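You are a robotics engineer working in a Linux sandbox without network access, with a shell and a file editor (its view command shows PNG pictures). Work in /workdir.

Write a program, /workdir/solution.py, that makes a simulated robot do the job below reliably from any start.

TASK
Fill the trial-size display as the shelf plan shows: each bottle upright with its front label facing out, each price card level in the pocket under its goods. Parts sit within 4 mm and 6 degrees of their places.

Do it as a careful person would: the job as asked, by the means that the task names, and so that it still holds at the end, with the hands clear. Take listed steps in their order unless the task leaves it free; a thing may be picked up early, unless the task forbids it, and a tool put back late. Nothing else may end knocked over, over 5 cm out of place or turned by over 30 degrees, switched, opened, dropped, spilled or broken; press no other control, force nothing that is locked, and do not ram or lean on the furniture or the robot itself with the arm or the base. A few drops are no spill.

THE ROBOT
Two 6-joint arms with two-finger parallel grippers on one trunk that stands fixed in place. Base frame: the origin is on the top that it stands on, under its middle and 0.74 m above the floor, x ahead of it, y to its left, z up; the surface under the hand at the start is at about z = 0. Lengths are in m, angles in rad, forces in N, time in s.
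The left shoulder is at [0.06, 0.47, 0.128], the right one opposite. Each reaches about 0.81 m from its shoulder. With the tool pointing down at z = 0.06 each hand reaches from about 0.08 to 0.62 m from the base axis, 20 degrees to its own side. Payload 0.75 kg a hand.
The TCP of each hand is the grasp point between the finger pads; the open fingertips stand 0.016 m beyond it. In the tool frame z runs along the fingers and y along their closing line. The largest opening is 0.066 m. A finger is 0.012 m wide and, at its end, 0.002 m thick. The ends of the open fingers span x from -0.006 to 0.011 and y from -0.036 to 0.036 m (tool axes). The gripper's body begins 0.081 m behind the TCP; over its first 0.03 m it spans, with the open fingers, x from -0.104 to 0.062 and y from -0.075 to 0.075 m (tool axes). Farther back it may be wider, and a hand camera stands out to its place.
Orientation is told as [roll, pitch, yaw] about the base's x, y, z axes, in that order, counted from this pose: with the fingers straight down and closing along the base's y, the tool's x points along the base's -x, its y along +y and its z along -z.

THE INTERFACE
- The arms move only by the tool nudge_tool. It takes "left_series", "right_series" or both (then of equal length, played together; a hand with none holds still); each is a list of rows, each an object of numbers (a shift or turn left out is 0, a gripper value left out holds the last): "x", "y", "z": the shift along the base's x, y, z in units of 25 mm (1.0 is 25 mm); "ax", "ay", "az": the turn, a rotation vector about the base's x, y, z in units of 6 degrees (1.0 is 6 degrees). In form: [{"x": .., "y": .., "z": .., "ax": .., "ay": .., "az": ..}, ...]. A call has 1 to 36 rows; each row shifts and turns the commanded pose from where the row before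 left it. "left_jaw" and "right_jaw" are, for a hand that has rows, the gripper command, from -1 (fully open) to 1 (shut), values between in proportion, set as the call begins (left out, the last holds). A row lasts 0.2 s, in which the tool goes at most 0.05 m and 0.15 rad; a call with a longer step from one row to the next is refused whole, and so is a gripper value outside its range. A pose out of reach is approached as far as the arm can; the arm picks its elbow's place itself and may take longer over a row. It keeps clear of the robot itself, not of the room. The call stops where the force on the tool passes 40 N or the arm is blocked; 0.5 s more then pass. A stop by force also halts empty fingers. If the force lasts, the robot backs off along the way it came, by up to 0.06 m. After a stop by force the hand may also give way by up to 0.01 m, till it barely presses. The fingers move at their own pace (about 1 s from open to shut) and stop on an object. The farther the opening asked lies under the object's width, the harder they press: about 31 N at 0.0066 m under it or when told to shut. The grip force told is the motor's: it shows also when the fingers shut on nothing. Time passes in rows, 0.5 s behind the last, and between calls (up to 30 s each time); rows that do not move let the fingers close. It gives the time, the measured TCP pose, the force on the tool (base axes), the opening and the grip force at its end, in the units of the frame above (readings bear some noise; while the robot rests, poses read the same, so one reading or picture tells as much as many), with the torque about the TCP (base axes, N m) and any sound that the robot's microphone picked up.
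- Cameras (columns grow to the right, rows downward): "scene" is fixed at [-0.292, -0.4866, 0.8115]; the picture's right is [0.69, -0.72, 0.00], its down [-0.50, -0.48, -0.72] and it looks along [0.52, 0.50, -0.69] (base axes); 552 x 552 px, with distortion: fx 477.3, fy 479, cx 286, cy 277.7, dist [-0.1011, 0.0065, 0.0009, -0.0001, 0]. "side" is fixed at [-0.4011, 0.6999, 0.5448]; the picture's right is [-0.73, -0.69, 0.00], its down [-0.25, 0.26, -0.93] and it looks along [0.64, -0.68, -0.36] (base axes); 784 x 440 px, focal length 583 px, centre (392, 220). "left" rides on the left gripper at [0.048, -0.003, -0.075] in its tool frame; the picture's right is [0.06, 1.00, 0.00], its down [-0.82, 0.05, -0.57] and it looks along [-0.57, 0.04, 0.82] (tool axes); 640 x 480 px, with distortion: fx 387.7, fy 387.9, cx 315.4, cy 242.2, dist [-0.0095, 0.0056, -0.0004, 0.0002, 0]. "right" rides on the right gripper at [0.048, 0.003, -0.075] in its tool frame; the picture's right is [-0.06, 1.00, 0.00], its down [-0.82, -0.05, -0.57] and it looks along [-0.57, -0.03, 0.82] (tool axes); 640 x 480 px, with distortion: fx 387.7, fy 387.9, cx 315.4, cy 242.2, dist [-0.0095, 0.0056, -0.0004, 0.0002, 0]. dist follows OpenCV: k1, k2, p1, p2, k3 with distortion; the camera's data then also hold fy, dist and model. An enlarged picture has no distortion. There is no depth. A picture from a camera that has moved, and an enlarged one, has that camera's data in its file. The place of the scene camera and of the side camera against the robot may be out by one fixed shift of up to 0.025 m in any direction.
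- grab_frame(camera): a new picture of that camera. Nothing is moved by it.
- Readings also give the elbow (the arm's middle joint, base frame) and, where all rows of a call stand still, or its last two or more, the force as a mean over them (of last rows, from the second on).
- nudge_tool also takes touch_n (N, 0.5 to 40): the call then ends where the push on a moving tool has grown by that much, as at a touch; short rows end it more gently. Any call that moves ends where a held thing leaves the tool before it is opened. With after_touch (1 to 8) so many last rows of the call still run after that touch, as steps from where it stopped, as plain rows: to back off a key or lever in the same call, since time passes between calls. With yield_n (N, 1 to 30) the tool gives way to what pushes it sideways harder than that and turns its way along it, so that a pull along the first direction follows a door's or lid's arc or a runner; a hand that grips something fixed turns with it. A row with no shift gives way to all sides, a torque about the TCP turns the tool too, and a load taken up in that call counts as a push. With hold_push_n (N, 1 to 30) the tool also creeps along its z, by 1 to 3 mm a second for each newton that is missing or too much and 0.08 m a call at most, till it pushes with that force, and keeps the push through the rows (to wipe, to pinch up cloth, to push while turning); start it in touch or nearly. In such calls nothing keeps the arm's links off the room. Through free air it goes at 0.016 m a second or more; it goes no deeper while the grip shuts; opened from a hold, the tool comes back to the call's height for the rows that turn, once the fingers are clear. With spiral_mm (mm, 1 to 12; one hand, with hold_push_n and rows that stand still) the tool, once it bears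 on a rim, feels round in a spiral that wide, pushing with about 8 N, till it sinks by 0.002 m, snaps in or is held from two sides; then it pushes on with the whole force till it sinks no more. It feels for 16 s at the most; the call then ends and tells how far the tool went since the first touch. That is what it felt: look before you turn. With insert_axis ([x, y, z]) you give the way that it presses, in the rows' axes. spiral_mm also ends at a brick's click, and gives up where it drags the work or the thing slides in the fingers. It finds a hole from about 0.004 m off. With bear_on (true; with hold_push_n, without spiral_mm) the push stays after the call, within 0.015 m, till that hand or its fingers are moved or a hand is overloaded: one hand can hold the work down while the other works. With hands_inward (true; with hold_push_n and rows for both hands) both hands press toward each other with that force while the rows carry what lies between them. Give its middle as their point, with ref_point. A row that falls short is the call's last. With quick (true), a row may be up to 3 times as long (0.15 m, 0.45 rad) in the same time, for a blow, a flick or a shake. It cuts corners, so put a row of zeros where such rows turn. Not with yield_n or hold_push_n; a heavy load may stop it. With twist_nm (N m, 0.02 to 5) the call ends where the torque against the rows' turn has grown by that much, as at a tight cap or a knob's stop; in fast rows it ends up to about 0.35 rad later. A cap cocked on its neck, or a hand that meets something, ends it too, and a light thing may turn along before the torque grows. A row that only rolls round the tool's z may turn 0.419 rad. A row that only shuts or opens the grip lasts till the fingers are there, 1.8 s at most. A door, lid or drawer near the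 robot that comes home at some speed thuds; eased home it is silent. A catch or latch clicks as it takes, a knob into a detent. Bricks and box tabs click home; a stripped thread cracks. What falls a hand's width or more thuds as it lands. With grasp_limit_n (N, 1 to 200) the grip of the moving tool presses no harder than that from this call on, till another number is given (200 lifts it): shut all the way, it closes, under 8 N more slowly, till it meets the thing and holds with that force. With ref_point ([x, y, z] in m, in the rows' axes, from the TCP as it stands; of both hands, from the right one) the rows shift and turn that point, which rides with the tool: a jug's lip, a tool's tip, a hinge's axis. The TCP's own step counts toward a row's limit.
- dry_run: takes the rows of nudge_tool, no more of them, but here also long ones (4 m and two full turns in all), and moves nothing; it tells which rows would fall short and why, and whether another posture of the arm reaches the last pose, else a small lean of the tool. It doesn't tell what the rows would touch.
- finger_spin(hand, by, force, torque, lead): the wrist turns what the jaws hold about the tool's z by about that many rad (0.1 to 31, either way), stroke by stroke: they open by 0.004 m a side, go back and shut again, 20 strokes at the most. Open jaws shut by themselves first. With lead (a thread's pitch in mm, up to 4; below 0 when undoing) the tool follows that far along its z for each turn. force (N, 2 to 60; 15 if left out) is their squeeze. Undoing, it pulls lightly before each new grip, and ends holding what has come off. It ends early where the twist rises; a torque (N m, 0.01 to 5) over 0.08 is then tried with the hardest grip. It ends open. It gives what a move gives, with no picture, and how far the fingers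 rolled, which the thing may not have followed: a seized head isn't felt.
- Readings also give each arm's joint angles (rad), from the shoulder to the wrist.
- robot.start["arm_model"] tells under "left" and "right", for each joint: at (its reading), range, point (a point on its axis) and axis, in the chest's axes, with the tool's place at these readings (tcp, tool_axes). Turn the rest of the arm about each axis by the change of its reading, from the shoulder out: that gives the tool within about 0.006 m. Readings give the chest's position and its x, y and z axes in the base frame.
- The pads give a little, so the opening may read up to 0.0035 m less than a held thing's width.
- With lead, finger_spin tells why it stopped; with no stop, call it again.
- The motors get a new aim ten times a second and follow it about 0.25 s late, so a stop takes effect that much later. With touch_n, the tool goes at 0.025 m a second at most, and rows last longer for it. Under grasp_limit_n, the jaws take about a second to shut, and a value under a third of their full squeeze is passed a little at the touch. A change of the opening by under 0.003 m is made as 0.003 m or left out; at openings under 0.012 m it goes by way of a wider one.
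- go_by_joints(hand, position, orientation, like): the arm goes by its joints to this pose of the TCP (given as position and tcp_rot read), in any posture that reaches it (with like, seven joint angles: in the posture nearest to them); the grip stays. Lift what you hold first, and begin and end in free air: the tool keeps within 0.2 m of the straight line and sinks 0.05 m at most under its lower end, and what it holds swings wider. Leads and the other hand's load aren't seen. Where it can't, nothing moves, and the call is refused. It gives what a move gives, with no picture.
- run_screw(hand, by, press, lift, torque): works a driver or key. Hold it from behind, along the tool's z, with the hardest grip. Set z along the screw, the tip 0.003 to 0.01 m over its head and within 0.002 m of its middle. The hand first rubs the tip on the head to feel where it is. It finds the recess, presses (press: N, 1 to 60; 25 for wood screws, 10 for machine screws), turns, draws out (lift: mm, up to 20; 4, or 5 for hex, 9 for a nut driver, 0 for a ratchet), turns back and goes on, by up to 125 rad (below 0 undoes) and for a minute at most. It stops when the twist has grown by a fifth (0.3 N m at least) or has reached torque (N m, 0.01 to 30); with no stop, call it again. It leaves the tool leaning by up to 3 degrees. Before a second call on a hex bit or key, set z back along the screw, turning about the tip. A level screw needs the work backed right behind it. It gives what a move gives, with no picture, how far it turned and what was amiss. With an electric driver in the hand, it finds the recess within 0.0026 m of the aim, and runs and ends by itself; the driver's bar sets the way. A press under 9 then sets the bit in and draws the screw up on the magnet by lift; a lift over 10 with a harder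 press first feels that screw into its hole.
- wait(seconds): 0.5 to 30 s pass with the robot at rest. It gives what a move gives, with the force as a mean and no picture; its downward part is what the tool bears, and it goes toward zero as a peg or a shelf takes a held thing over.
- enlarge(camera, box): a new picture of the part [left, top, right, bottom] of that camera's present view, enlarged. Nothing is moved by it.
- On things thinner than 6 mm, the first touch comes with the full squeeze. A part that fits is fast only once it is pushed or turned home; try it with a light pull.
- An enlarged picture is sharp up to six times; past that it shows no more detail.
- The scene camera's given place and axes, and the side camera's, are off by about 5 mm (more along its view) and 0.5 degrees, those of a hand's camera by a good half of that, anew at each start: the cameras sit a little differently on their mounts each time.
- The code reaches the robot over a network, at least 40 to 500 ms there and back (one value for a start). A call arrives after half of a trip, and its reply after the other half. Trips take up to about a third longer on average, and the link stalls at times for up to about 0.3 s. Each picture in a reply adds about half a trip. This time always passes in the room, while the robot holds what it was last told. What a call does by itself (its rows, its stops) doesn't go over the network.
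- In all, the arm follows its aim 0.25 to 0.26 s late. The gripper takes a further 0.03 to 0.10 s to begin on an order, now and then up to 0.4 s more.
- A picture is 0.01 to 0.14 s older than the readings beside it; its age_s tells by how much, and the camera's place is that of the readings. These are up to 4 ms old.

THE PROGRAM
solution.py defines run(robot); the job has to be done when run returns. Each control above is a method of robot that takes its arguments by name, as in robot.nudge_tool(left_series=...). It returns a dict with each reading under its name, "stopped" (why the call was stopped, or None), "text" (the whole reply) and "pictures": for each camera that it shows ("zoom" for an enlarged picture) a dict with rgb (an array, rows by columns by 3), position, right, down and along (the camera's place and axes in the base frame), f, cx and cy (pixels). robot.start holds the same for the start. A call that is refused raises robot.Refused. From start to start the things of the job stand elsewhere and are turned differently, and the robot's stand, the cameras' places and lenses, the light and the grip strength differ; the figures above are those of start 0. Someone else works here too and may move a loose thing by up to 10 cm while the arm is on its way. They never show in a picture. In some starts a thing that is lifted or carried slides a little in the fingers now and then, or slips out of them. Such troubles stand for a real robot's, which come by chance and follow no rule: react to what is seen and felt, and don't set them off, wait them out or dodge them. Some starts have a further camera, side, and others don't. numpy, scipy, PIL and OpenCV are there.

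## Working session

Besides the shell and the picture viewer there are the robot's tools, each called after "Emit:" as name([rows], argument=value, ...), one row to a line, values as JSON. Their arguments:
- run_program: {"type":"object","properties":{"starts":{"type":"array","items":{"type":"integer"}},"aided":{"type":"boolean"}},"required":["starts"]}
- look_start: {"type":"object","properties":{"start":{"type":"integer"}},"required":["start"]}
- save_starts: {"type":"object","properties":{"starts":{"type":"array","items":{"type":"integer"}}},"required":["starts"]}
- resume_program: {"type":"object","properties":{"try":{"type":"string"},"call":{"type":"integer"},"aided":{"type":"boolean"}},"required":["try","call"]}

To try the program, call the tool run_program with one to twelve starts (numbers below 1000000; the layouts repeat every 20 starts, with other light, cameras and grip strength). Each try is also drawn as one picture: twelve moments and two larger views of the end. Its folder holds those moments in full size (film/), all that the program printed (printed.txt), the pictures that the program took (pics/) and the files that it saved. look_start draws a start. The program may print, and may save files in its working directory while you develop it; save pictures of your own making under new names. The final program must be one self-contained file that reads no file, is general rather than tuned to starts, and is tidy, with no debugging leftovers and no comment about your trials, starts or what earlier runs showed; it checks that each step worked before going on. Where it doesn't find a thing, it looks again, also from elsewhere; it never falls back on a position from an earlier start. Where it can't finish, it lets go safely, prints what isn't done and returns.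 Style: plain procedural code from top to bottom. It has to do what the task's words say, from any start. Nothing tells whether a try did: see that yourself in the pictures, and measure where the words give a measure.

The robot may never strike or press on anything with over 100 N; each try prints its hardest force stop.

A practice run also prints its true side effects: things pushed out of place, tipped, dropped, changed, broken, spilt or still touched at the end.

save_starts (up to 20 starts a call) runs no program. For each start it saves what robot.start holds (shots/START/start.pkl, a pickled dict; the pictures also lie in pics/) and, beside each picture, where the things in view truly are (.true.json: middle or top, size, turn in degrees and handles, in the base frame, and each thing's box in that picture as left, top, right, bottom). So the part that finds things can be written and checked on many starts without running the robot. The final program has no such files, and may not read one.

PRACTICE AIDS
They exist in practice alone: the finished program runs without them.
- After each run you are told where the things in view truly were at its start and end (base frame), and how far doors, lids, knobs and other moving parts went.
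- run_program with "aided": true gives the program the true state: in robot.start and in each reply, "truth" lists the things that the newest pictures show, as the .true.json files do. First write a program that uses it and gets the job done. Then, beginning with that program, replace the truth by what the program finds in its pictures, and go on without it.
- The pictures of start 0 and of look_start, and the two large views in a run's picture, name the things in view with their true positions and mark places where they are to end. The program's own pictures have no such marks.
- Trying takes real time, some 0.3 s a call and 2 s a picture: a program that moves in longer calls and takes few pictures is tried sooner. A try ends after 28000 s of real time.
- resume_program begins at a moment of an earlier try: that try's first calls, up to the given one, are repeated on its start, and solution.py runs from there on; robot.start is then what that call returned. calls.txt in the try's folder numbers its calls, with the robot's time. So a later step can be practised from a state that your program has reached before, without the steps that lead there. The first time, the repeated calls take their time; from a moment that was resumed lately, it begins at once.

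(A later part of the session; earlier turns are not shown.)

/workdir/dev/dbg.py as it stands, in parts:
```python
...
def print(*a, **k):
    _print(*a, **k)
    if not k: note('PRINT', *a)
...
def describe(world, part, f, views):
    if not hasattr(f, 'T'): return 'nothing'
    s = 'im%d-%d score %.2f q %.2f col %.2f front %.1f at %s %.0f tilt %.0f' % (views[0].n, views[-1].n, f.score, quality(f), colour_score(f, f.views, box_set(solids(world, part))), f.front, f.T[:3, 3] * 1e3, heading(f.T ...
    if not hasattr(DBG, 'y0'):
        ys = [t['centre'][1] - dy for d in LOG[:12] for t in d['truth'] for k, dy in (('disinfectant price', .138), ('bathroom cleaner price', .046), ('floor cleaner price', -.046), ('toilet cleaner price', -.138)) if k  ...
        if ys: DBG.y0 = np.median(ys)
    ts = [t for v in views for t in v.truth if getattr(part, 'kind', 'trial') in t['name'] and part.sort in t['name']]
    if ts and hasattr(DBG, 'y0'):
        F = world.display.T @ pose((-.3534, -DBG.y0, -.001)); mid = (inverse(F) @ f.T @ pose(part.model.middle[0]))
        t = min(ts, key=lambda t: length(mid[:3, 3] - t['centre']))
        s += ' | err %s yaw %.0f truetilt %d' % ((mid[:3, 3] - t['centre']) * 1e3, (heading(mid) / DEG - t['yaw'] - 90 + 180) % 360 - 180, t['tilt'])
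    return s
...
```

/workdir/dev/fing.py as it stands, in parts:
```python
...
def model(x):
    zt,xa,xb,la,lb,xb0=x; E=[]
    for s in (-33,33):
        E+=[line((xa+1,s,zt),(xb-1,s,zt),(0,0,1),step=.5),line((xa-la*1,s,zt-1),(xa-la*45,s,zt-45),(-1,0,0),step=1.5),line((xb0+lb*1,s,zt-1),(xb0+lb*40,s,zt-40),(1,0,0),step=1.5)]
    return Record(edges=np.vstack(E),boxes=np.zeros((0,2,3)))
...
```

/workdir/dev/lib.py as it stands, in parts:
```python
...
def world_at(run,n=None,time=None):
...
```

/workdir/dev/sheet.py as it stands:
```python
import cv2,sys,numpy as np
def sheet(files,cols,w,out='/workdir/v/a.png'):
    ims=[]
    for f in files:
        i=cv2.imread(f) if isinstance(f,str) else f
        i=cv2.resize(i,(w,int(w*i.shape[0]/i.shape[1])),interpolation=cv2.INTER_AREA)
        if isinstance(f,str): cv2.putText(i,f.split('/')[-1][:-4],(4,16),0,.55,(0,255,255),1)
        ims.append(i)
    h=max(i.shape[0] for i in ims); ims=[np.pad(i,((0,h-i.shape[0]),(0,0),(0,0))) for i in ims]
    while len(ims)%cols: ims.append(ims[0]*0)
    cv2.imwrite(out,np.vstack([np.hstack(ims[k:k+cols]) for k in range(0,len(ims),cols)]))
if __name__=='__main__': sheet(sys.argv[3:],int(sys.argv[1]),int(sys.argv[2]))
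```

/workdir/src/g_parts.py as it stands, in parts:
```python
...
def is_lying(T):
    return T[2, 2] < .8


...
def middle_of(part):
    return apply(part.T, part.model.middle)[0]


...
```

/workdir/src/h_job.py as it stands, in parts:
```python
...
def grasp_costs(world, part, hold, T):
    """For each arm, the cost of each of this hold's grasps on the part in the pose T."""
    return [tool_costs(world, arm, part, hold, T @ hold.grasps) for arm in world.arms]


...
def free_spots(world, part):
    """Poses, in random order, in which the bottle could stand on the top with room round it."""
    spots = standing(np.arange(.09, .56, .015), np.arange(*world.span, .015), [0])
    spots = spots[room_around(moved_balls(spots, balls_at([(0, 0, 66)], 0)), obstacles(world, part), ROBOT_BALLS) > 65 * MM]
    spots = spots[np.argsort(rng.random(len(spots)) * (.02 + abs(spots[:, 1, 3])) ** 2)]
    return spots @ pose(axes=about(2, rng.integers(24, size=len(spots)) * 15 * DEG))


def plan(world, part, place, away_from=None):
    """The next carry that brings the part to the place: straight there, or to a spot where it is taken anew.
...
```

Emit:
run_program(starts=[136,138,142,143,145,151,154,157], aided=true)

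```text
start 136: the program ran to its end; ended at 2042 s after 1224 calls; force stops 0; side effects: none; picture: runs/024_start136/film.png
truly, at the start (base frame, m): trial floor cleaner bottle middle [0.127, -0.253, 0.073], turned -41.0 degrees; trial floor cleaner bottle middle [0.38, 0.245, 0.073], turned 75.0 degrees; trial floor cleaner price card middle [0.202, -0.066, 0.031], turned -90.0 degrees; trial disinfectant bottle middle [0.109, 0.161, 0.066], turned 42.0 degrees; trial disinfectant bottle middle [0.522, -0.294, 0.066], turned -156.0 degrees; trial disinfectant price card middle [0.202, 0.118, 0.031], turned -90.0 degrees; trial toilet cleaner bottle middle [0.369, -0.278, 0.075], turned -136.0 degrees; trial toilet cleaner bottle middle [0.295, 0.231, 0.075], turned 33.0 degrees; trial toilet cleaner price card middle [0.202, -0.158, 0.031], turned -90.0 degrees; trial bathroom cleaner bottle middle [0.256, -0.305, 0.073], turned 45.0 degrees; trial bathroom cleaner bottle middle [0.502, 0.28, 0.073], turned -136.0 degrees; trial bathroom cleaner price card middle [0.202, 0.026, 0.031], turned -90.0 degrees; lavender tester bottle middle [0.3, -0.455, 0.046], turned -78.0 degrees; sandal tester bottle middle [0.22, -0.455, 0.046], turned -82.0 degrees; lime tester bottle middle [0.38, -0.455, 0.046], turned -110.0 degrees; orange spray cap middle [0.295, -0.53, 0.013], turned -90.0 degrees
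truly, at the end (base frame, m): trial floor cleaner bottle middle [0.329, 0.115, 0.115], turned -90.0 degrees; trial floor cleaner bottle middle [0.397, 0.116, 0.145], turned -90.0 degrees; trial floor cleaner price card middle [0.281, 0.116, 0.038], turned -90.0 degrees; trial disinfectant bottle middle [0.397, 0.025, 0.138], turned -90.0 degrees; trial disinfectant bottle middle [0.33, 0.025, 0.108], turned -91.0 degrees; trial disinfectant price card middle [0.281, 0.026, 0.038], turned -90.0 degrees; trial toilet cleaner bottle middle [0.33, -0.064, 0.117], turned -90.0 degrees; trial toilet cleaner bottle middle [0.397, -0.065, 0.147], turned -91.0 degrees; trial toilet cleaner price card middle [0.28, -0.065, 0.038], turned -90.0 degrees; trial bathroom cleaner bottle middle [0.398, -0.154, 0.145], turned -90.0 degrees; trial bathroom cleaner bottle middle [0.33, -0.154, 0.115], turned -89.0 degrees; trial bathroom cleaner price card middle [0.281, -0.154, 0.038], turned -90.0 degrees; sandal tester bottle middle [0.22, -0.455, 0.046], turned -82.0 degrees; green spray cap middle [0.235, -0.53, 0.013], turned -90.0 degrees; lavender tester bottle middle [0.3, -0.455, 0.046], turned -78.0 degrees; orange spray cap middle [0.295, -0.53, 0.013], turned -90.0 degrees
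pick: toppled
Recovering from a mishap with the toilet cleaner bottle.
pick: the toilet cleaner bottle is not where it was
Recovering from a mishap with the toilet cleaner bottle.
pick: toppled
Recovering from a mishap with the bathroom cleaner bottle.
let_go: out of the left arm's reach
pick: out of the left arm's reach
Recovering from a mishap with the bathroom cleaner bottle.
mem 393 cpu 182 pics 419 calls 1224 time 2041.5

start 138: the program ran to its end; ended at 2119 s after 1179 calls; force stops 0; side effects: none; picture: runs/024_start138/film.png
truly, at the start (base frame, m): trial floor cleaner bottle middle [0.103, -0.191, 0.073], turned 10.0 degrees; trial floor cleaner bottle middle [0.358, 0.388, 0.073], turned 90.0 degrees; trial floor cleaner price card middle [0.202, 0.034, 0.031], turned -90.0 degrees; trial disinfectant bottle middle [0.09, 0.305, 0.066], turned 48.0 degrees; trial disinfectant bottle middle [0.468, -0.21, 0.066], turned 122.0 degrees; trial disinfectant price card middle [0.202, 0.218, 0.031], turned -90.0 degrees; trial toilet cleaner bottle middle [0.379, -0.217, 0.075], turned -146.0 degrees; trial toilet cleaner bottle middle [0.287, 0.396, 0.075], turned -83.0 degrees; trial toilet cleaner price card middle [0.202, -0.058, 0.031], turned -90.0 degrees; trial bathroom cleaner bottle middle [0.258, -0.12, 0.073], turned 84.0 degrees; trial bathroom cleaner bottle middle [0.537, 0.341, 0.073], turned -146.0 degrees; trial bathroom cleaner price card middle [0.202, 0.126, 0.031], turned -90.0 degrees; lavender tester bottle middle [0.3, -0.355, 0.046], turned -78.0 degrees; lime tester bottle middle [0.38, -0.355, 0.046], turned -110.0 degrees; sandal tester bottle middle [0.22, -0.355, 0.046], turned -82.0 degrees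; shelf plan middle [0.564, 0.07, 0.133], turned -88.0 degrees
truly, at the end (base frame, m): trial floor cleaner bottle middle [0.398, 0.214, 0.145], turned -90.0 degrees; trial floor cleaner bottle middle [0.33, 0.214, 0.115], turned -90.0 degrees; trial floor cleaner price card middle [0.281, 0.215, 0.038], turned -90.0 degrees; trial disinfectant bottle middle [0.397, 0.125, 0.138], turned -90.0 degrees; trial disinfectant bottle middle [0.329, 0.125, 0.108], turned -91.0 degrees; trial disinfectant price card middle [0.28, 0.124, 0.038], turned -90.0 degrees; trial toilet cleaner bottle middle [0.331, 0.035, 0.117], turned -90.0 degrees; trial toilet cleaner bottle middle [0.397, 0.037, 0.147], turned -90.0 degrees; trial toilet cleaner price card middle [0.281, 0.035, 0.038], turned -90.0 degrees; trial bathroom cleaner bottle middle [0.33, -0.055, 0.115], turned -91.0 degrees; trial bathroom cleaner bottle middle [0.397, -0.056, 0.145], turned -89.0 degrees; trial bathroom cleaner price card middle [0.28, -0.056, 0.038], turned -90.0 degrees; tester card middle [0.201, -0.61, 0.033], turned -90.0 degrees; sandal tester bottle middle [0.22, -0.355, 0.046], turned -82.0 degrees; green spray cap middle [0.235, -0.43, 0.013], turned -90.0 degrees; orange spray cap middle [0.295, -0.43, 0.013], turned -90.0 degrees
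pick: toppled
Recovering from a mishap with the floor cleaner bottle.
pick: toppled
Recovering from a mishap with the toilet cleaner bottle.
mem 371 cpu 235 pics 400 calls 1179 time 2118.9

start 142: the program ran to its end; ended at 1926 s after 1032 calls; force stops 0; side effects: none; picture: runs/024_start142/film.png
truly, at the start (base frame, m): trial floor cleaner bottle middle [0.118, -0.145, 0.073], turned -69.0 degrees; trial floor cleaner bottle middle [0.384, 0.3, 0.073], turned -73.0 degrees; trial floor cleaner price card middle [0.202, -0.016, 0.031], turned -90.0 degrees; trial disinfectant bottle middle [0.122, 0.198, 0.066], turned 71.0 degrees; trial disinfectant bottle middle [0.525, -0.259, 0.066], turned -158.0 degrees; trial disinfectant price card middle [0.202, 0.168, 0.031], turned -90.0 degrees; trial toilet cleaner bottle middle [0.369, -0.256, 0.075], turned 44.0 degrees; trial toilet cleaner bottle middle [0.28, 0.309, 0.075], turned -96.0 degrees; trial toilet cleaner price card middle [0.202, -0.108, 0.031], turned -90.0 degrees; trial bathroom cleaner bottle middle [0.21, -0.196, 0.073], turned 78.0 degrees; trial bathroom cleaner bottle middle [0.466, 0.288, 0.073], turned -96.0 degrees; trial bathroom cleaner price card middle [0.202, 0.076, 0.031], turned -90.0 degrees; lavender tester bottle middle [0.3, -0.405, 0.046], turned -78.0 degrees; lime tester bottle middle [0.38, -0.405, 0.046], turned -110.0 degrees; sandal tester bottle middle [0.22, -0.405, 0.046], turned -82.0 degrees; shelf plan middle [0.59, 0.03, 0.133], turned -86.0 degrees
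truly, at the end (base frame, m): trial floor cleaner bottle middle [0.397, 0.164, 0.145], turned -91.0 degrees; trial floor cleaner bottle middle [0.327, 0.164, 0.115], turned -90.0 degrees; trial floor cleaner price card middle [0.281, 0.166, 0.038], turned -90.0 degrees; trial disinfectant bottle middle [0.398, 0.075, 0.138], turned -91.0 degrees; trial disinfectant bottle middle [0.329, 0.077, 0.108], turned -89.0 degrees; trial disinfectant price card middle [0.28, 0.075, 0.038], turned -90.0 degrees; trial toilet cleaner bottle middle [0.397, -0.014, 0.147], turned -90.0 degrees; trial toilet cleaner bottle middle [0.33, -0.015, 0.117], turned -90.0 degrees; trial toilet cleaner price card middle [0.28, -0.015, 0.038], turned -90.0 degrees; trial bathroom cleaner bottle middle [0.396, -0.105, 0.145], turned -90.0 degrees; trial bathroom cleaner bottle middle [0.328, -0.105, 0.115], turned -90.0 degrees; trial bathroom cleaner price card middle [0.28, -0.105, 0.038], turned -90.0 degrees; sandal tester bottle middle [0.22, -0.405, 0.046], turned -82.0 degrees; green spray cap middle [0.235, -0.48, 0.013], turned -90.0 degrees; lavender tester bottle middle [0.3, -0.405, 0.046], turned -78.0 degrees; tester card middle [0.201, -0.66, 0.033], turned -90.0 degrees
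pick: toppled
Recovering from a mishap with the floor cleaner bottle.
pick: toppled
Recovering from a mishap with the bathroom cleaner bottle.
pick: the bathroom cleaner bottle is not where it was
Recovering from a mishap with the bathroom cleaner bottle.
pick: the bathroom cleaner bottle is not where it was
Recovering from a mishap with the bathroom cleaner bottle.
mem 360 cpu 184 pics 343 calls 1032 time 1925.2

start 143: the program ran to its end; ended at 2029 s after 1022 calls; force stops 0; side effects: none; picture: runs/024_start143/film.png
truly, at the start (base frame, m): trial floor cleaner bottle middle [0.21, -0.209, 0.073], turned -57.0 degrees; trial floor cleaner bottle middle [0.386, 0.382, 0.073], turned 141.0 degrees; trial floor cleaner price card middle [0.202, 0.034, 0.031], turned -90.0 degrees; trial disinfectant bottle middle [0.078, 0.223, 0.066], turned 68.0 degrees; trial disinfectant bottle middle [0.498, -0.204, 0.066], turned 174.0 degrees; trial disinfectant price card middle [0.202, 0.218, 0.031], turned -90.0 degrees; trial toilet cleaner bottle middle [0.368, -0.222, 0.075], turned -134.0 degrees; trial toilet cleaner bottle middle [0.283, 0.34, 0.075], turned -95.0 degrees; trial toilet cleaner price card middle [0.202, -0.058, 0.031], turned -90.0 degrees; trial bathroom cleaner bottle middle [0.246, -0.114, 0.073], turned 74.0 degrees; trial bathroom cleaner bottle middle [0.471, 0.371, 0.073], turned -157.0 degrees; trial bathroom cleaner price card middle [0.202, 0.126, 0.031], turned -90.0 degrees; lavender tester bottle middle [0.3, -0.355, 0.046], turned -78.0 degrees; lime tester bottle middle [0.38, -0.355, 0.046], turned -110.0 degrees; sandal tester bottle middle [0.22, -0.355, 0.046], turned -82.0 degrees; shelf plan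 middle [0.569, 0.087, 0.133], turned -90.0 degrees
truly, at the end (base frame, m): trial floor cleaner bottle middle [0.33, 0.215, 0.115], turned -90.0 degrees; trial floor cleaner bottle middle [0.398, 0.215, 0.145], turned -90.0 degrees; trial floor cleaner price card middle [0.28, 0.215, 0.038], turned -90.0 degrees; trial disinfectant bottle middle [0.398, 0.126, 0.138], turned -91.0 degrees; trial disinfectant bottle middle [0.329, 0.126, 0.108], turned -90.0 degrees; trial disinfectant price card middle [0.28, 0.124, 0.038], turned -90.0 degrees; trial toilet cleaner bottle middle [0.328, 0.035, 0.117], turned -90.0 degrees; trial toilet cleaner bottle middle [0.398, 0.035, 0.147], turned -91.0 degrees; trial toilet cleaner price card middle [0.281, 0.035, 0.038], turned -90.0 degrees; trial bathroom cleaner bottle middle [0.398, -0.054, 0.145], turned -90.0 degrees; trial bathroom cleaner bottle middle [0.329, -0.055, 0.115], turned -90.0 degrees; trial bathroom cleaner price card middle [0.28, -0.055, 0.038], turned -90.0 degrees; tester card middle [0.201, -0.61, 0.033], turned -90.0 degrees; green spray cap middle [0.235, -0.43, 0.013], turned -90.0 degrees; sandal tester bottle middle [0.22, -0.355, 0.046], turned -82.0 degrees; orange spray cap middle [0.295, -0.43, 0.013], turned -90.0 degrees
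pick: toppled
Recovering from a mishap with the toilet cleaner bottle.
pick: toppled
Recovering from a mishap with the bathroom cleaner bottle.
mem 383 cpu 210 pics 372 calls 1022 time 2027.9

start 145: the program ran to its end; ended at 2362 s after 1245 calls; force stops 0; side effects: none; picture: runs/024_start145/film.png
truly, at the start (base frame, m): trial floor cleaner bottle middle [0.266, -0.212, 0.073], turned -68.0 degrees; trial floor cleaner bottle middle [0.382, 0.424, 0.073], turned -113.0 degrees; trial floor cleaner price card middle [0.202, 0.084, 0.031], turned -90.0 degrees; trial disinfectant bottle middle [0.223, 0.352, 0.023], turned 18.0 degrees; trial disinfectant bottle middle [0.481, -0.186, 0.066], turned 179.0 degrees; trial disinfectant price card middle [0.202, 0.268, 0.031], turned -90.0 degrees; trial toilet cleaner bottle middle [0.391, -0.091, 0.075], turned -109.0 degrees; trial toilet cleaner bottle middle [0.284, 0.387, 0.075], turned -91.0 degrees; trial toilet cleaner price card middle [0.202, -0.008, 0.031], turned -90.0 degrees; trial bathroom cleaner bottle middle [0.322, -0.11, 0.073], turned -6.0 degrees; trial bathroom cleaner bottle middle [0.47, 0.42, 0.073], turned -14.0 degrees; trial bathroom cleaner price card middle [0.202, 0.176, 0.031], turned -90.0 degrees; lavender tester bottle middle [0.3, -0.305, 0.046], turned -78.0 degrees; sandal tester bottle middle [0.22, -0.305, 0.046], turned -82.0 degrees; lime tester bottle middle [0.38, -0.305, 0.046], turned -110.0 degrees; shelf plan middle [0.571, 0.138, 0.133], turned -80.0 degrees
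truly, at the end (base frame, m): trial floor cleaner bottle middle [0.33, 0.265, 0.115], turned -90.0 degrees; trial floor cleaner bottle middle [0.397, 0.265, 0.145], turned -90.0 degrees; trial floor cleaner price card middle [0.281, 0.265, 0.038], turned -90.0 degrees; trial disinfectant bottle middle [0.397, 0.174, 0.138], turned -90.0 degrees; trial disinfectant bottle middle [0.329, 0.174, 0.108], turned -90.0 degrees; trial disinfectant price card middle [0.281, 0.175, 0.038], turned -90.0 degrees; trial toilet cleaner bottle middle [0.33, 0.085, 0.117], turned -90.0 degrees; trial toilet cleaner bottle middle [0.398, 0.085, 0.147], turned -91.0 degrees; trial toilet cleaner price card middle [0.28, 0.086, 0.038], turned -90.0 degrees; trial bathroom cleaner bottle middle [0.397, -0.005, 0.145], turned -90.0 degrees; trial bathroom cleaner bottle middle [0.329, -0.006, 0.115], turned -90.0 degrees; trial bathroom cleaner price card middle [0.28, -0.006, 0.038], turned -90.0 degrees; tester card middle [0.201, -0.56, 0.033], turned -90.0 degrees; green spray cap middle [0.235, -0.38, 0.013], turned -90.0 degrees; sandal tester bottle middle [0.22, -0.305, 0.046], turned -82.0 degrees; orange spray cap middle [0.295, -0.38, 0.013], turned -90.0 degrees
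pick: the disinfectant card is not to be seen where it was
Recovering from a mishap with the disinfectant card.
pick: the bathroom cleaner card is not to be seen where it was
Recovering from a mishap with the bathroom cleaner card.
pick: toppled
Recovering from a mishap with the floor cleaner bottle.
pick: the bathroom cleaner bottle is not where it was
Recovering from a mishap with the bathroom cleaner bottle.
mem 383 cpu 257 pics 421 calls 1245 time 2361.2

start 151: the program ran to its end; ended at 2009 s after 1156 calls; force stops 0; side effects: none; picture: runs/024_start151/film.png
truly, at the start (base frame, m): trial floor cleaner bottle middle [0.202, -0.206, 0.073], turned 10.0 degrees; trial floor cleaner bottle middle [0.373, 0.388, 0.073], turned 95.0 degrees; trial floor cleaner price card middle [0.202, 0.034, 0.031], turned -90.0 degrees; trial disinfectant bottle middle [0.252, 0.302, 0.066], turned 174.0 degrees; trial disinfectant bottle middle [0.485, -0.206, 0.066], turned 176.0 degrees; trial disinfectant price card middle [0.202, 0.218, 0.031], turned -90.0 degrees; trial toilet cleaner bottle middle [0.373, -0.21, 0.075], turned -104.0 degrees; trial toilet cleaner bottle middle [0.308, 0.388, 0.075], turned -74.0 degrees; trial toilet cleaner price card middle [0.202, -0.058, 0.031], turned -90.0 degrees; trial bathroom cleaner bottle middle [0.294, -0.218, 0.073], turned 85.0 degrees; trial bathroom cleaner bottle middle [0.499, 0.389, 0.073], turned -121.0 degrees; trial bathroom cleaner price card middle [0.202, 0.126, 0.031], turned -90.0 degrees; shelf plan middle [0.565, 0.08, 0.133], turned -90.0 degrees; lavender tester bottle middle [0.3, -0.355, 0.046], turned -78.0 degrees; sandal tester bottle middle [0.22, -0.355, 0.046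], turned -82.0 degrees; lime tester bottle middle [0.38, -0.355, 0.046], turned -110.0 degrees
truly, at the end (base frame, m): trial floor cleaner bottle middle [0.329, 0.215, 0.115], turned -90.0 degrees; trial floor cleaner bottle middle [0.397, 0.215, 0.145], turned -91.0 degrees; trial floor cleaner price card middle [0.28, 0.216, 0.038], turned -90.0 degrees; trial disinfectant bottle middle [0.398, 0.125, 0.138], turned -90.0 degrees; trial disinfectant bottle middle [0.329, 0.125, 0.108], turned -91.0 degrees; trial disinfectant price card middle [0.28, 0.125, 0.038], turned -90.0 degrees; trial toilet cleaner bottle middle [0.33, 0.036, 0.117], turned -90.0 degrees; trial toilet cleaner bottle middle [0.398, 0.035, 0.147], turned -90.0 degrees; trial toilet cleaner price card middle [0.28, 0.034, 0.038], turned -90.0 degrees; trial bathroom cleaner bottle middle [0.397, -0.054, 0.145], turned -91.0 degrees; trial bathroom cleaner bottle middle [0.329, -0.056, 0.115], turned -90.0 degrees; trial bathroom cleaner price card middle [0.28, -0.054, 0.038], turned -90.0 degrees; tester card middle [0.201, -0.61, 0.033], turned -90.0 degrees; green spray cap middle [0.235, -0.43, 0.013], turned -90.0 degrees; sandal tester bottle middle [0.22, -0.355, 0.046], turned -82.0 degrees; orange spray cap middle [0.295, -0.43, 0.013], turned -90.0 degrees
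pick: toppled
Recovering from a mishap with the toilet cleaner bottle.
pick: toppled
Recovering from a mishap with the bathroom cleaner bottle.
mem 359 cpu 197 pics 407 calls 1156 time 2008.3

start 154: the program ran to its end; ended at 2501 s after 1314 calls; force stops 0; side effects: none; picture: runs/024_start154/film.png
truly, at the start (base frame, m): trial floor cleaner bottle middle [0.19, -0.21, 0.073], turned -31.0 degrees; trial floor cleaner bottle middle [0.384, 0.349, 0.073], turned 83.0 degrees; trial floor cleaner price card middle [0.202, 0.034, 0.031], turned -90.0 degrees; trial disinfectant bottle middle [0.11, 0.232, 0.066], turned 98.0 degrees; trial disinfectant bottle middle [0.467, -0.217, 0.066], turned 176.0 degrees; trial disinfectant price card middle [0.202, 0.218, 0.031], turned -90.0 degrees; trial toilet cleaner bottle middle [0.382, -0.198, 0.075], turned 83.0 degrees; trial toilet cleaner bottle middle [0.316, 0.404, 0.075], turned -67.0 degrees; trial toilet cleaner price card middle [0.202, -0.058, 0.031], turned -90.0 degrees; trial bathroom cleaner bottle middle [0.294, -0.202, 0.073], turned 43.0 degrees; trial bathroom cleaner bottle middle [0.47, 0.355, 0.073], turned -105.0 degrees; trial bathroom cleaner price card middle [0.202, 0.126, 0.031], turned -90.0 degrees; shelf plan middle [0.546, 0.079, 0.133], turned -87.0 degrees; lavender tester bottle middle [0.3, -0.355, 0.046], turned -78.0 degrees; sandal tester bottle middle [0.22, -0.355, 0.046], turned -82.0 degrees; lime tester bottle middle [0.38, -0.355, 0.046], turned -110.0 degrees
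truly, at the end (base frame, m): trial floor cleaner bottle middle [0.397, 0.215, 0.145], turned -90.0 degrees; trial floor cleaner bottle middle [0.304, 0.352, 0.016], turned 43.0 degrees; trial floor cleaner price card middle [0.281, 0.215, 0.038], turned -90.0 degrees; trial disinfectant bottle middle [0.397, 0.125, 0.138], turned -91.0 degrees; trial disinfectant bottle middle [0.329, 0.124, 0.108], turned -90.0 degrees; trial disinfectant price card middle [0.28, 0.125, 0.038], turned -90.0 degrees; trial toilet cleaner bottle middle [0.329, 0.036, 0.117], turned -90.0 degrees; trial toilet cleaner bottle middle [0.397, 0.036, 0.147], turned -90.0 degrees; trial toilet cleaner price card middle [0.281, 0.035, 0.038], turned -90.0 degrees; trial bathroom cleaner bottle middle [0.33, -0.055, 0.115], turned -90.0 degrees; trial bathroom cleaner bottle middle [0.398, -0.055, 0.145], turned -92.0 degrees; trial bathroom cleaner price card middle [0.281, -0.056, 0.038], turned -90.0 degrees; tester card middle [0.201, -0.61, 0.033], turned -90.0 degrees; green spray cap middle [0.235, -0.43, 0.013], turned -90.0 degrees; sandal tester bottle middle [0.22, -0.355, 0.046], turned -82.0 degrees; orange spray cap middle [0.295, -0.43, 0.013], turned -90.0 degrees
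pick: the floor cleaner card is not to be seen where it was
Recovering from a mishap with the floor cleaner card.
pick: toppled
Recovering from a mishap with the floor cleaner bottle.
pick: toppled
Recovering from a mishap with the bathroom cleaner bottle.
shove: the fallen floor cleaner bottle is out of reach
shove: the fallen floor cleaner bottle is out of reach
Not done: the floor cleaner bottle in the front row.
mem 380 cpu 231 pics 460 calls 1314 time 2500.5

start 157: the program ran to its end; ended at 1999 s after 1144 calls; force stops 0; side effects: none; picture: runs/024_start157/film.png
truly, at the start (base frame, m): trial floor cleaner bottle middle [0.145, -0.008, 0.073], turned -59.0 degrees; trial floor cleaner bottle middle [0.389, 0.417, 0.073], turned -126.0 degrees; trial floor cleaner price card middle [0.202, 0.134, 0.031], turned -90.0 degrees; trial disinfectant bottle middle [0.23, 0.439, 0.023], turned 151.0 degrees; trial disinfectant bottle middle [0.541, -0.087, 0.066], turned 97.0 degrees; trial disinfectant price card middle [0.202, 0.318, 0.031], turned -90.0 degrees; trial toilet cleaner bottle middle [0.37, -0.131, 0.075], turned -106.0 degrees; trial toilet cleaner bottle middle [0.307, 0.452, 0.075], turned 100.0 degrees; trial toilet cleaner price card middle [0.202, 0.042, 0.031], turned -90.0 degrees; trial bathroom cleaner bottle middle [0.278, -0.041, 0.073], turned 103.0 degrees; trial bathroom cleaner bottle middle [0.499, 0.476, 0.073], turned -136.0 degrees; trial bathroom cleaner price card middle [0.202, 0.226, 0.031], turned -90.0 degrees; lime tester bottle middle [0.38, -0.255, 0.046], turned -110.0 degrees; lavender tester bottle middle [0.3, -0.255, 0.046], turned -78.0 degrees; sandal tester bottle middle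 [0.22, -0.255, 0.046], turned -82.0 degrees; shelf plan middle [0.56, 0.184, 0.133], turned -95.0 degrees
truly, at the end (base frame, m): trial floor cleaner bottle middle [0.329, 0.315, 0.115], turned -90.0 degrees; trial floor cleaner bottle middle [0.398, 0.314, 0.145], turned -90.0 degrees; trial floor cleaner price card middle [0.281, 0.314, 0.038], turned -90.0 degrees; trial disinfectant bottle middle [0.398, 0.225, 0.138], turned -90.0 degrees; trial disinfectant bottle middle [0.33, 0.225, 0.108], turned -90.0 degrees; trial disinfectant price card middle [0.28, 0.225, 0.038], turned -90.0 degrees; trial toilet cleaner bottle middle [0.329, 0.134, 0.117], turned -90.0 degrees; trial toilet cleaner bottle middle [0.397, 0.135, 0.147], turned -91.0 degrees; trial toilet cleaner price card middle [0.28, 0.134, 0.038], turned -90.0 degrees; trial bathroom cleaner bottle middle [0.33, 0.044, 0.115], turned -90.0 degrees; trial bathroom cleaner bottle middle [0.398, 0.045, 0.145], turned -90.0 degrees; trial bathroom cleaner price card middle [0.281, 0.045, 0.038], turned -90.0 degrees; tester card middle [0.201, -0.51, 0.033], turned -90.0 degrees; green spray cap middle [0.235, -0.33, 0.013], turned -90.0 degrees; green scent cartridge middle [0.24, -0.7, 0.026], turned -90.0 degrees; sandal tester bottle middle [0.22, -0.255, 0.046], turned -82.0 degrees
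pick: the left arm stopped: out of reach
Recovering from a mishap with the disinfectant bottle.
pick: the left arm stopped: out of reach
Recovering from a mishap with the disinfectant bottle.
pick: toppled
Recovering from a mishap with the floor cleaner bottle.
pick: toppled
Recovering from a mishap with the bathroom cleaner bottle.
mem 361 cpu 242 pics 392 calls 1144 time 1999.0
```

```bash
cd /workdir; g(){ grep "FAULT\|PRINT\|CARRY\|SHOVE\|STOP" runs/$1/log.txt | sed 's/cleaner //; s/  */ /g; s/\[ /[/g' | cut -c1-${2:-150}; }; g 024_start154; grep -h "SHOVE" runs/024*/log.txt; for r in 145 154; do grep -B3 -A6 "card is not to be seen" runs/024_start$r/log.txt | grep -v "settle\|fingers"| sed 's/ sd \[[^]]*\]//; s/cleaner //; s/  */ /g; s/\[ /[/g; s/truetilt/tt/' | cut -c1-250; done
```

```text
179 CARRY call 47 floor card left cost 3.2 thick 1 [180.7 39.7 4.2] -> [259.3 221.6 11.3] az 90 pitch -0 cpu 0.0
203 PRINT pick: the floor card is not to be seen where it was
203 PRINT Recovering from a mishap with the floor card.
232 CARRY call 74 floor card left cost 5.3 thick 1 [181.7 40.2 4.1] -> [259.3 221.6 11.3] az 90 pitch -22 cpu 0.0
327 CARRY call 126 disinfectant card left cost 3.7 thick 1 [179.6 224.5 4.2] -> [259.5 131.6 11.3] az 90 pitch 15 cpu 0.0
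428 CARRY call 183 toilet card right cost 2.4 thick 1 [181.6 -51.5 4.1] -> [259.7 41.6 11.3] az 90 pitch 7 cpu 0.0
523 CARRY call 238 bathroom card right cost 2.9 thick 1 [180.1 132.2 4.2] -> [259.9 -48.4 11.3] az 90 pitch 15 cpu 0.0
628 CARRY call 297 floor bottle left cost 0.8 thick 24 [362.2 356.3 0.4] -> [375.1 221.8 71.2] az -60 pitch 7 cpu 2.7
671 FAULT topple floor bottle 59.99999999999999
681 PRINT pick: toppled
681 PRINT Recovering from a mishap with the floor bottle.
709 CARRY call 336 bathroom bottle left cost 3.5 thick 24 [448.6 362.6 -0.1] -> [375.7 -48.2 71.2] az -60 pitch 30 cpu 0.0
742 FAULT topple bathroom bottle 135.0
752 PRINT pick: toppled
752 PRINT Recovering from a mishap with the bathroom bottle.
782 CARRY call 376 toilet bottle left cost 1.2 thick 22 [293.2 412.3 -0.5] -> [375.5 41.8 71.2] az -45 pitch 15 cpu 0.1
896 CARRY call 454 bathroom bottle left cost 14.6 thick 24 [501.9 349.7 18.3] -> [120. 73.4 0. ] az 60 pitch -75 cpu 1.4
989 CARRY call 504 disinfectant bottle left cost 0.8 thick 23 [87.9 238.7 -0.5] -> [375.3 131.8 71.2] az -30 pitch 7 cpu 0.9
1093 CARRY call 563 floor bottle right cost 3.5 thick 24 [169. -204.5 -0.2] -> [120. -31.6 0. ] az -0 pitch -0 cpu 2.1
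1189 CARRY call 611 floor bottle left cost 0.8 thick 24 [121.3 -31.1 -0.6] -> [375.1 221.8 71.2] az -15 pitch 7 cpu 0.0
1302 CARRY call 673 bathroom bottle right cost 1.3 thick 24 [120.5 72.9 -0.8] -> [375.7 -48.2 71.2] az 60 pitch 15 cpu 0.1
1464 CARRY call 778 disinfectant bottle right cost 5.0 thick 23 [447. -211.6 0.5] -> [307.3 131.7 41. ] az 60 pitch 38 cpu 0.0
1775 CARRY call 992 toilet bottle right cost 2.9 thick 22 [361.4 -191.6 -0.3] -> [307.5 41.7 41. ] az 90 pitch 22 cpu 0.0
1905 CARRY call 1069 bathroom bottle right cost 0.9 thick 24 [273.1 -196.1 -0.2] -> [307.7 -48.3 41. ] az 30 pitch 7 cpu 0.0
2004 NO CARRY
2004 SHOVE floor bottle [388. 322. 17.7]
2057 SHOVED [359.1 307.8 16.8]
2145 NO CARRY
2145 SHOVE floor bottle [359.1 307.8 16.8]
2145 PRINT shove: the fallen floor bottle is out of reach
2184 NO CARRY
2184 SHOVE floor bottle [359.1 307.8 16.8]
2184 PRINT shove: the fallen floor bottle is out of reach
2228 NO CARRY
2228 SHOVE floor bottle [359.1 307.8 16.8]
2285 SHOVED [303.9 315.4 16.5]
2323 NO CARRY
2323 SHOVE floor bottle [303.9 315.4 16.5]
2366 SHOVED [262.9 322.6 15.8]
2404 NO CARRY
2404 SHOVE floor bottle [262.9 322.6 15.8]
2456 SHOVED [282.5 358. 16. ]
2495 PRINT Not done: the floor bottle in the front row.
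2500 PRINT mem 380 cpu 231 pics 460 calls 1314 time 2500.5
1787 SHOVE toilet cleaner bottle [ 343.  -353.7   16.6]
1843 SHOVED [ 351.7 -314.4   12.5]
1799 SHOVE floor cleaner bottle [416.6 330.8  15.9]
1852 SHOVED [440.6 358.5  16.3]
2004 SHOVE floor cleaner bottle [388.  322.   17.7]
2057 SHOVED [359.1 307.8  16.8]
2145 SHOVE floor cleaner bottle [359.1 307.8  16.8]
2184 SHOVE floor cleaner bottle [359.1 307.8  16.8]
2228 SHOVE floor cleaner bottle [359.1 307.8  16.8]
2285 SHOVED [303.9 315.4  16.5]
2323 SHOVE floor cleaner bottle [303.9 315.4  16.5]
2366 SHOVED [262.9 322.6  15.8]
2404 SHOVE floor cleaner bottle [262.9 322.6  15.8]
2456 SHOVED [282.5 358.   16. ]
259 locate disinfectant card im18-18 score 0.50 q 0.47 col 0.00 front 1.0 at [208.6 269.4 3.7] 1 tilt 1 | err [-0.3 -0.1 -0.8] yaw 0 tt 2 moved [-0.6 -0. 0.2 0. -0.2 0.6] le29/52
259 PRINT pick: the disinfectant card is not to be seen where it was
259 PRINT Recovering from a mishap with the disinfectant card.
272 AGAIN disinfectant card
272 locate disinfectant card im19-22 score 0.44 q 0.38 col 0.06 front 1.0 at [208.4 271. -0.1] 1 tilt 1 | err [-0. 1.2 -4.6] yaw 1 tt 2 moved [-0.8 1.7 -3.6 1. 0.8 0.8] sc22/52 ri37/85 le78/247 si107/245
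281 locate disinfectant card im19-23 score 0.72 q 0.52 col 0.60 front 1.0 at [210.2 269.3 3.8] 0 tilt 3 | err [0.4 -0.2 -0.7] yaw 0 tt 2 moved [1. -0. 0.3 0.1 -2.3 0.3] sc24/52 ri21/52 le89/292 si26/52 le192/227
285 watch fl 0.88/0.2 fl 0.81/0.2 to 0.78/0.3 to 0.55/0.3 ba 0.74/0.1 ba 0.63/0.2 di 0.92/0.0 di 0.69/0.2
285 CARRY call 84 disinfectant card left cost 5.0 thick 1 [210.2 269.3 3.8] -> [287.7 176.8 11.3] az 90 pitch -15 cpu 0.9
--
538 locate bathroom card im65-65 score 0.44 q 0.41 col 0.00 front 1.0 at [209.2 177.5 3.2] 0 tilt 0 | err [-0. -0. -1.3] yaw 0 tt 2 moved [-0.9 -0. 0.1 0. -0.4 0.2] le25/52
538 PRINT pick: the bathroom card is not to be seen where it was
538 PRINT Recovering from a mishap with the bathroom card.
551 AGAIN bathroom card
551 locate bathroom card im66-69 score 0.45 q 0.38 col -0.17 front 1.0 at [205.6 179.9 0.9] 0 tilt 3 | err [-2.1 2.6 -3.6] yaw 0 tt 2 moved [-4.5 2.5 -2.2 -0.3 3. 0.2] sc29/52 ri63/192 le75/192 si70/192
563 locate bathroom card im66-70 score 0.69 q 0.45 col 0.47 front 1.0 at [210.1 177.3 3.7] 1 tilt 2 | err [0.2 -0.3 -0.8] yaw 0 tt 2 moved [0. -0.1 0.6 0.3 -2. 0.4] sc29/52 ri16/52 le69/271 si92/285 le197/229
584 locate bathroom card im66-71 score 0.76 q 0.57 col 0.46 front 1.0 at [209.7 177.2 3.9] 1 tilt 2 | err [-0. -0.3 -0.6] yaw 0 tt 2 moved [-0.4 -0.1 0.2 -0. 0.4 -0. ] sc29/52 ri17/52 le69/284 si17/52 le199/232 ri187/232
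588 watch fl 0.88/0.2 fl 0.79/0.3 to 0.75/0.2 to 0.64/0.2 ba 0.79/0.2 ba 0.62/0.5 di 0.84/0.1 di 0.74/0.1
203 locate floor card im14-15 score 0.50 q 0.48 col 0.16 front 1.0 at [181.3 39.5 2.9] 0 tilt 1 | err [0.1 -0.5 -1.6] yaw 0 tt 2 moved [0.6 -0.2 -1.3 -0.5 0.1 0.2] le26/50 sc42/85
203 PRINT pick: the floor card is not to be seen where it was
203 PRINT Recovering from a mishap with the floor card.
216 AGAIN floor card
216 locate floor card im16-19 score 0.42 q 0.40 col 0.01 front 1.0 at [182.6 39.2 4.9] 0 tilt 3 | err [0.6 -0.5 0.4] yaw 0 tt 2 moved [1.8 -0.5 0.8 -1.4 -1.5 0.3] sc97/246 ri19/52 le23/52 si23/52
228 locate floor card im16-20 score 0.73 q 0.54 col 0.28 front 1.0 at [181.7 40.2 4.1] 0 tilt 1 | err [0.2 -0.1 -0.4] yaw 0 tt 2 moved [1. 0.5 -0. 0. -0.4 0.2] sc92/244 ri19/52 le23/52 si23/52 le190/231
232 watch fl 0.77/0.2 fl 0.78/0.2 to 0.83/0.2 to 0.66/0.1 ba 0.81/0.2 ba 0.72/0.4 di 0.89/0.1 di 0.71/0.3
232 CARRY call 74 floor card left cost 5.3 thick 1 [181.7 40.2 4.1] -> [259.3 221.6 11.3] az 90 pitch -22 cpu 0.0
```

```bash
cd /workdir/dev; cat > p1.py <<'E'
from lib import *
for tm in (2003,2144,2322,2403,2490):
    w=world_at('024_start154',time=tm)
    p=[p for p in w.parts if is_lying(p.T)][0]
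    print(tm,p.name,middle_of(p),p.T[:3,2],p.T[2,0])
    for h in p.model.holds_lying:
        c=grasp_costs(w,p,h,p.T); print('  ',h.thickness,[(int(np.isfinite(x).sum()),round(float(x.min()),1)) for x in c])
    c=plan(w,p,w.places[2]); print(c.cost,len(free_spots(w,p)))
E
python3 p1.py
```

```text
2003 floor cleaner bottle [0.39 0.32 0.02] [1.   0.04 0.02] 0.9983105349420192
   0.023600000000000003 [(0, inf), (0, inf)]
   0.055643058350100603 [(0, inf), (0, inf)]
inf 319
2144 floor cleaner bottle [0.36 0.31 0.02] [ 1.   -0.09 -0.  ] 0.9999763178769673
   0.023600000000000003 [(0, inf), (0, inf)]
   0.055643058350100603 [(0, inf), (0, inf)]
inf 319
2322 floor cleaner bottle [0.3  0.32 0.02] [ 0.97 -0.25 -0.01] 0.9999717344943341
   0.023600000000000003 [(0, inf), (0, inf)]
   0.055643058350100603 [(0, inf), (0, inf)]
inf 319
2403 floor cleaner bottle [0.26 0.32 0.02] [ 0.88 -0.47 -0.01] 0.9999629797131175
   0.023600000000000003 [(0, inf), (0, inf)]
   0.055643058350100603 [(0, inf), (0, inf)]
inf 319
2490 floor cleaner bottle [0.28 0.36 0.02] [ 0.69 -0.73 -0.01] 0.9999502230691276
   0.023600000000000003 [(1, 2.6), (0, inf)]
   0.055643058350100603 [(0, inf), (0, inf)]
19.295508979699893 319
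```

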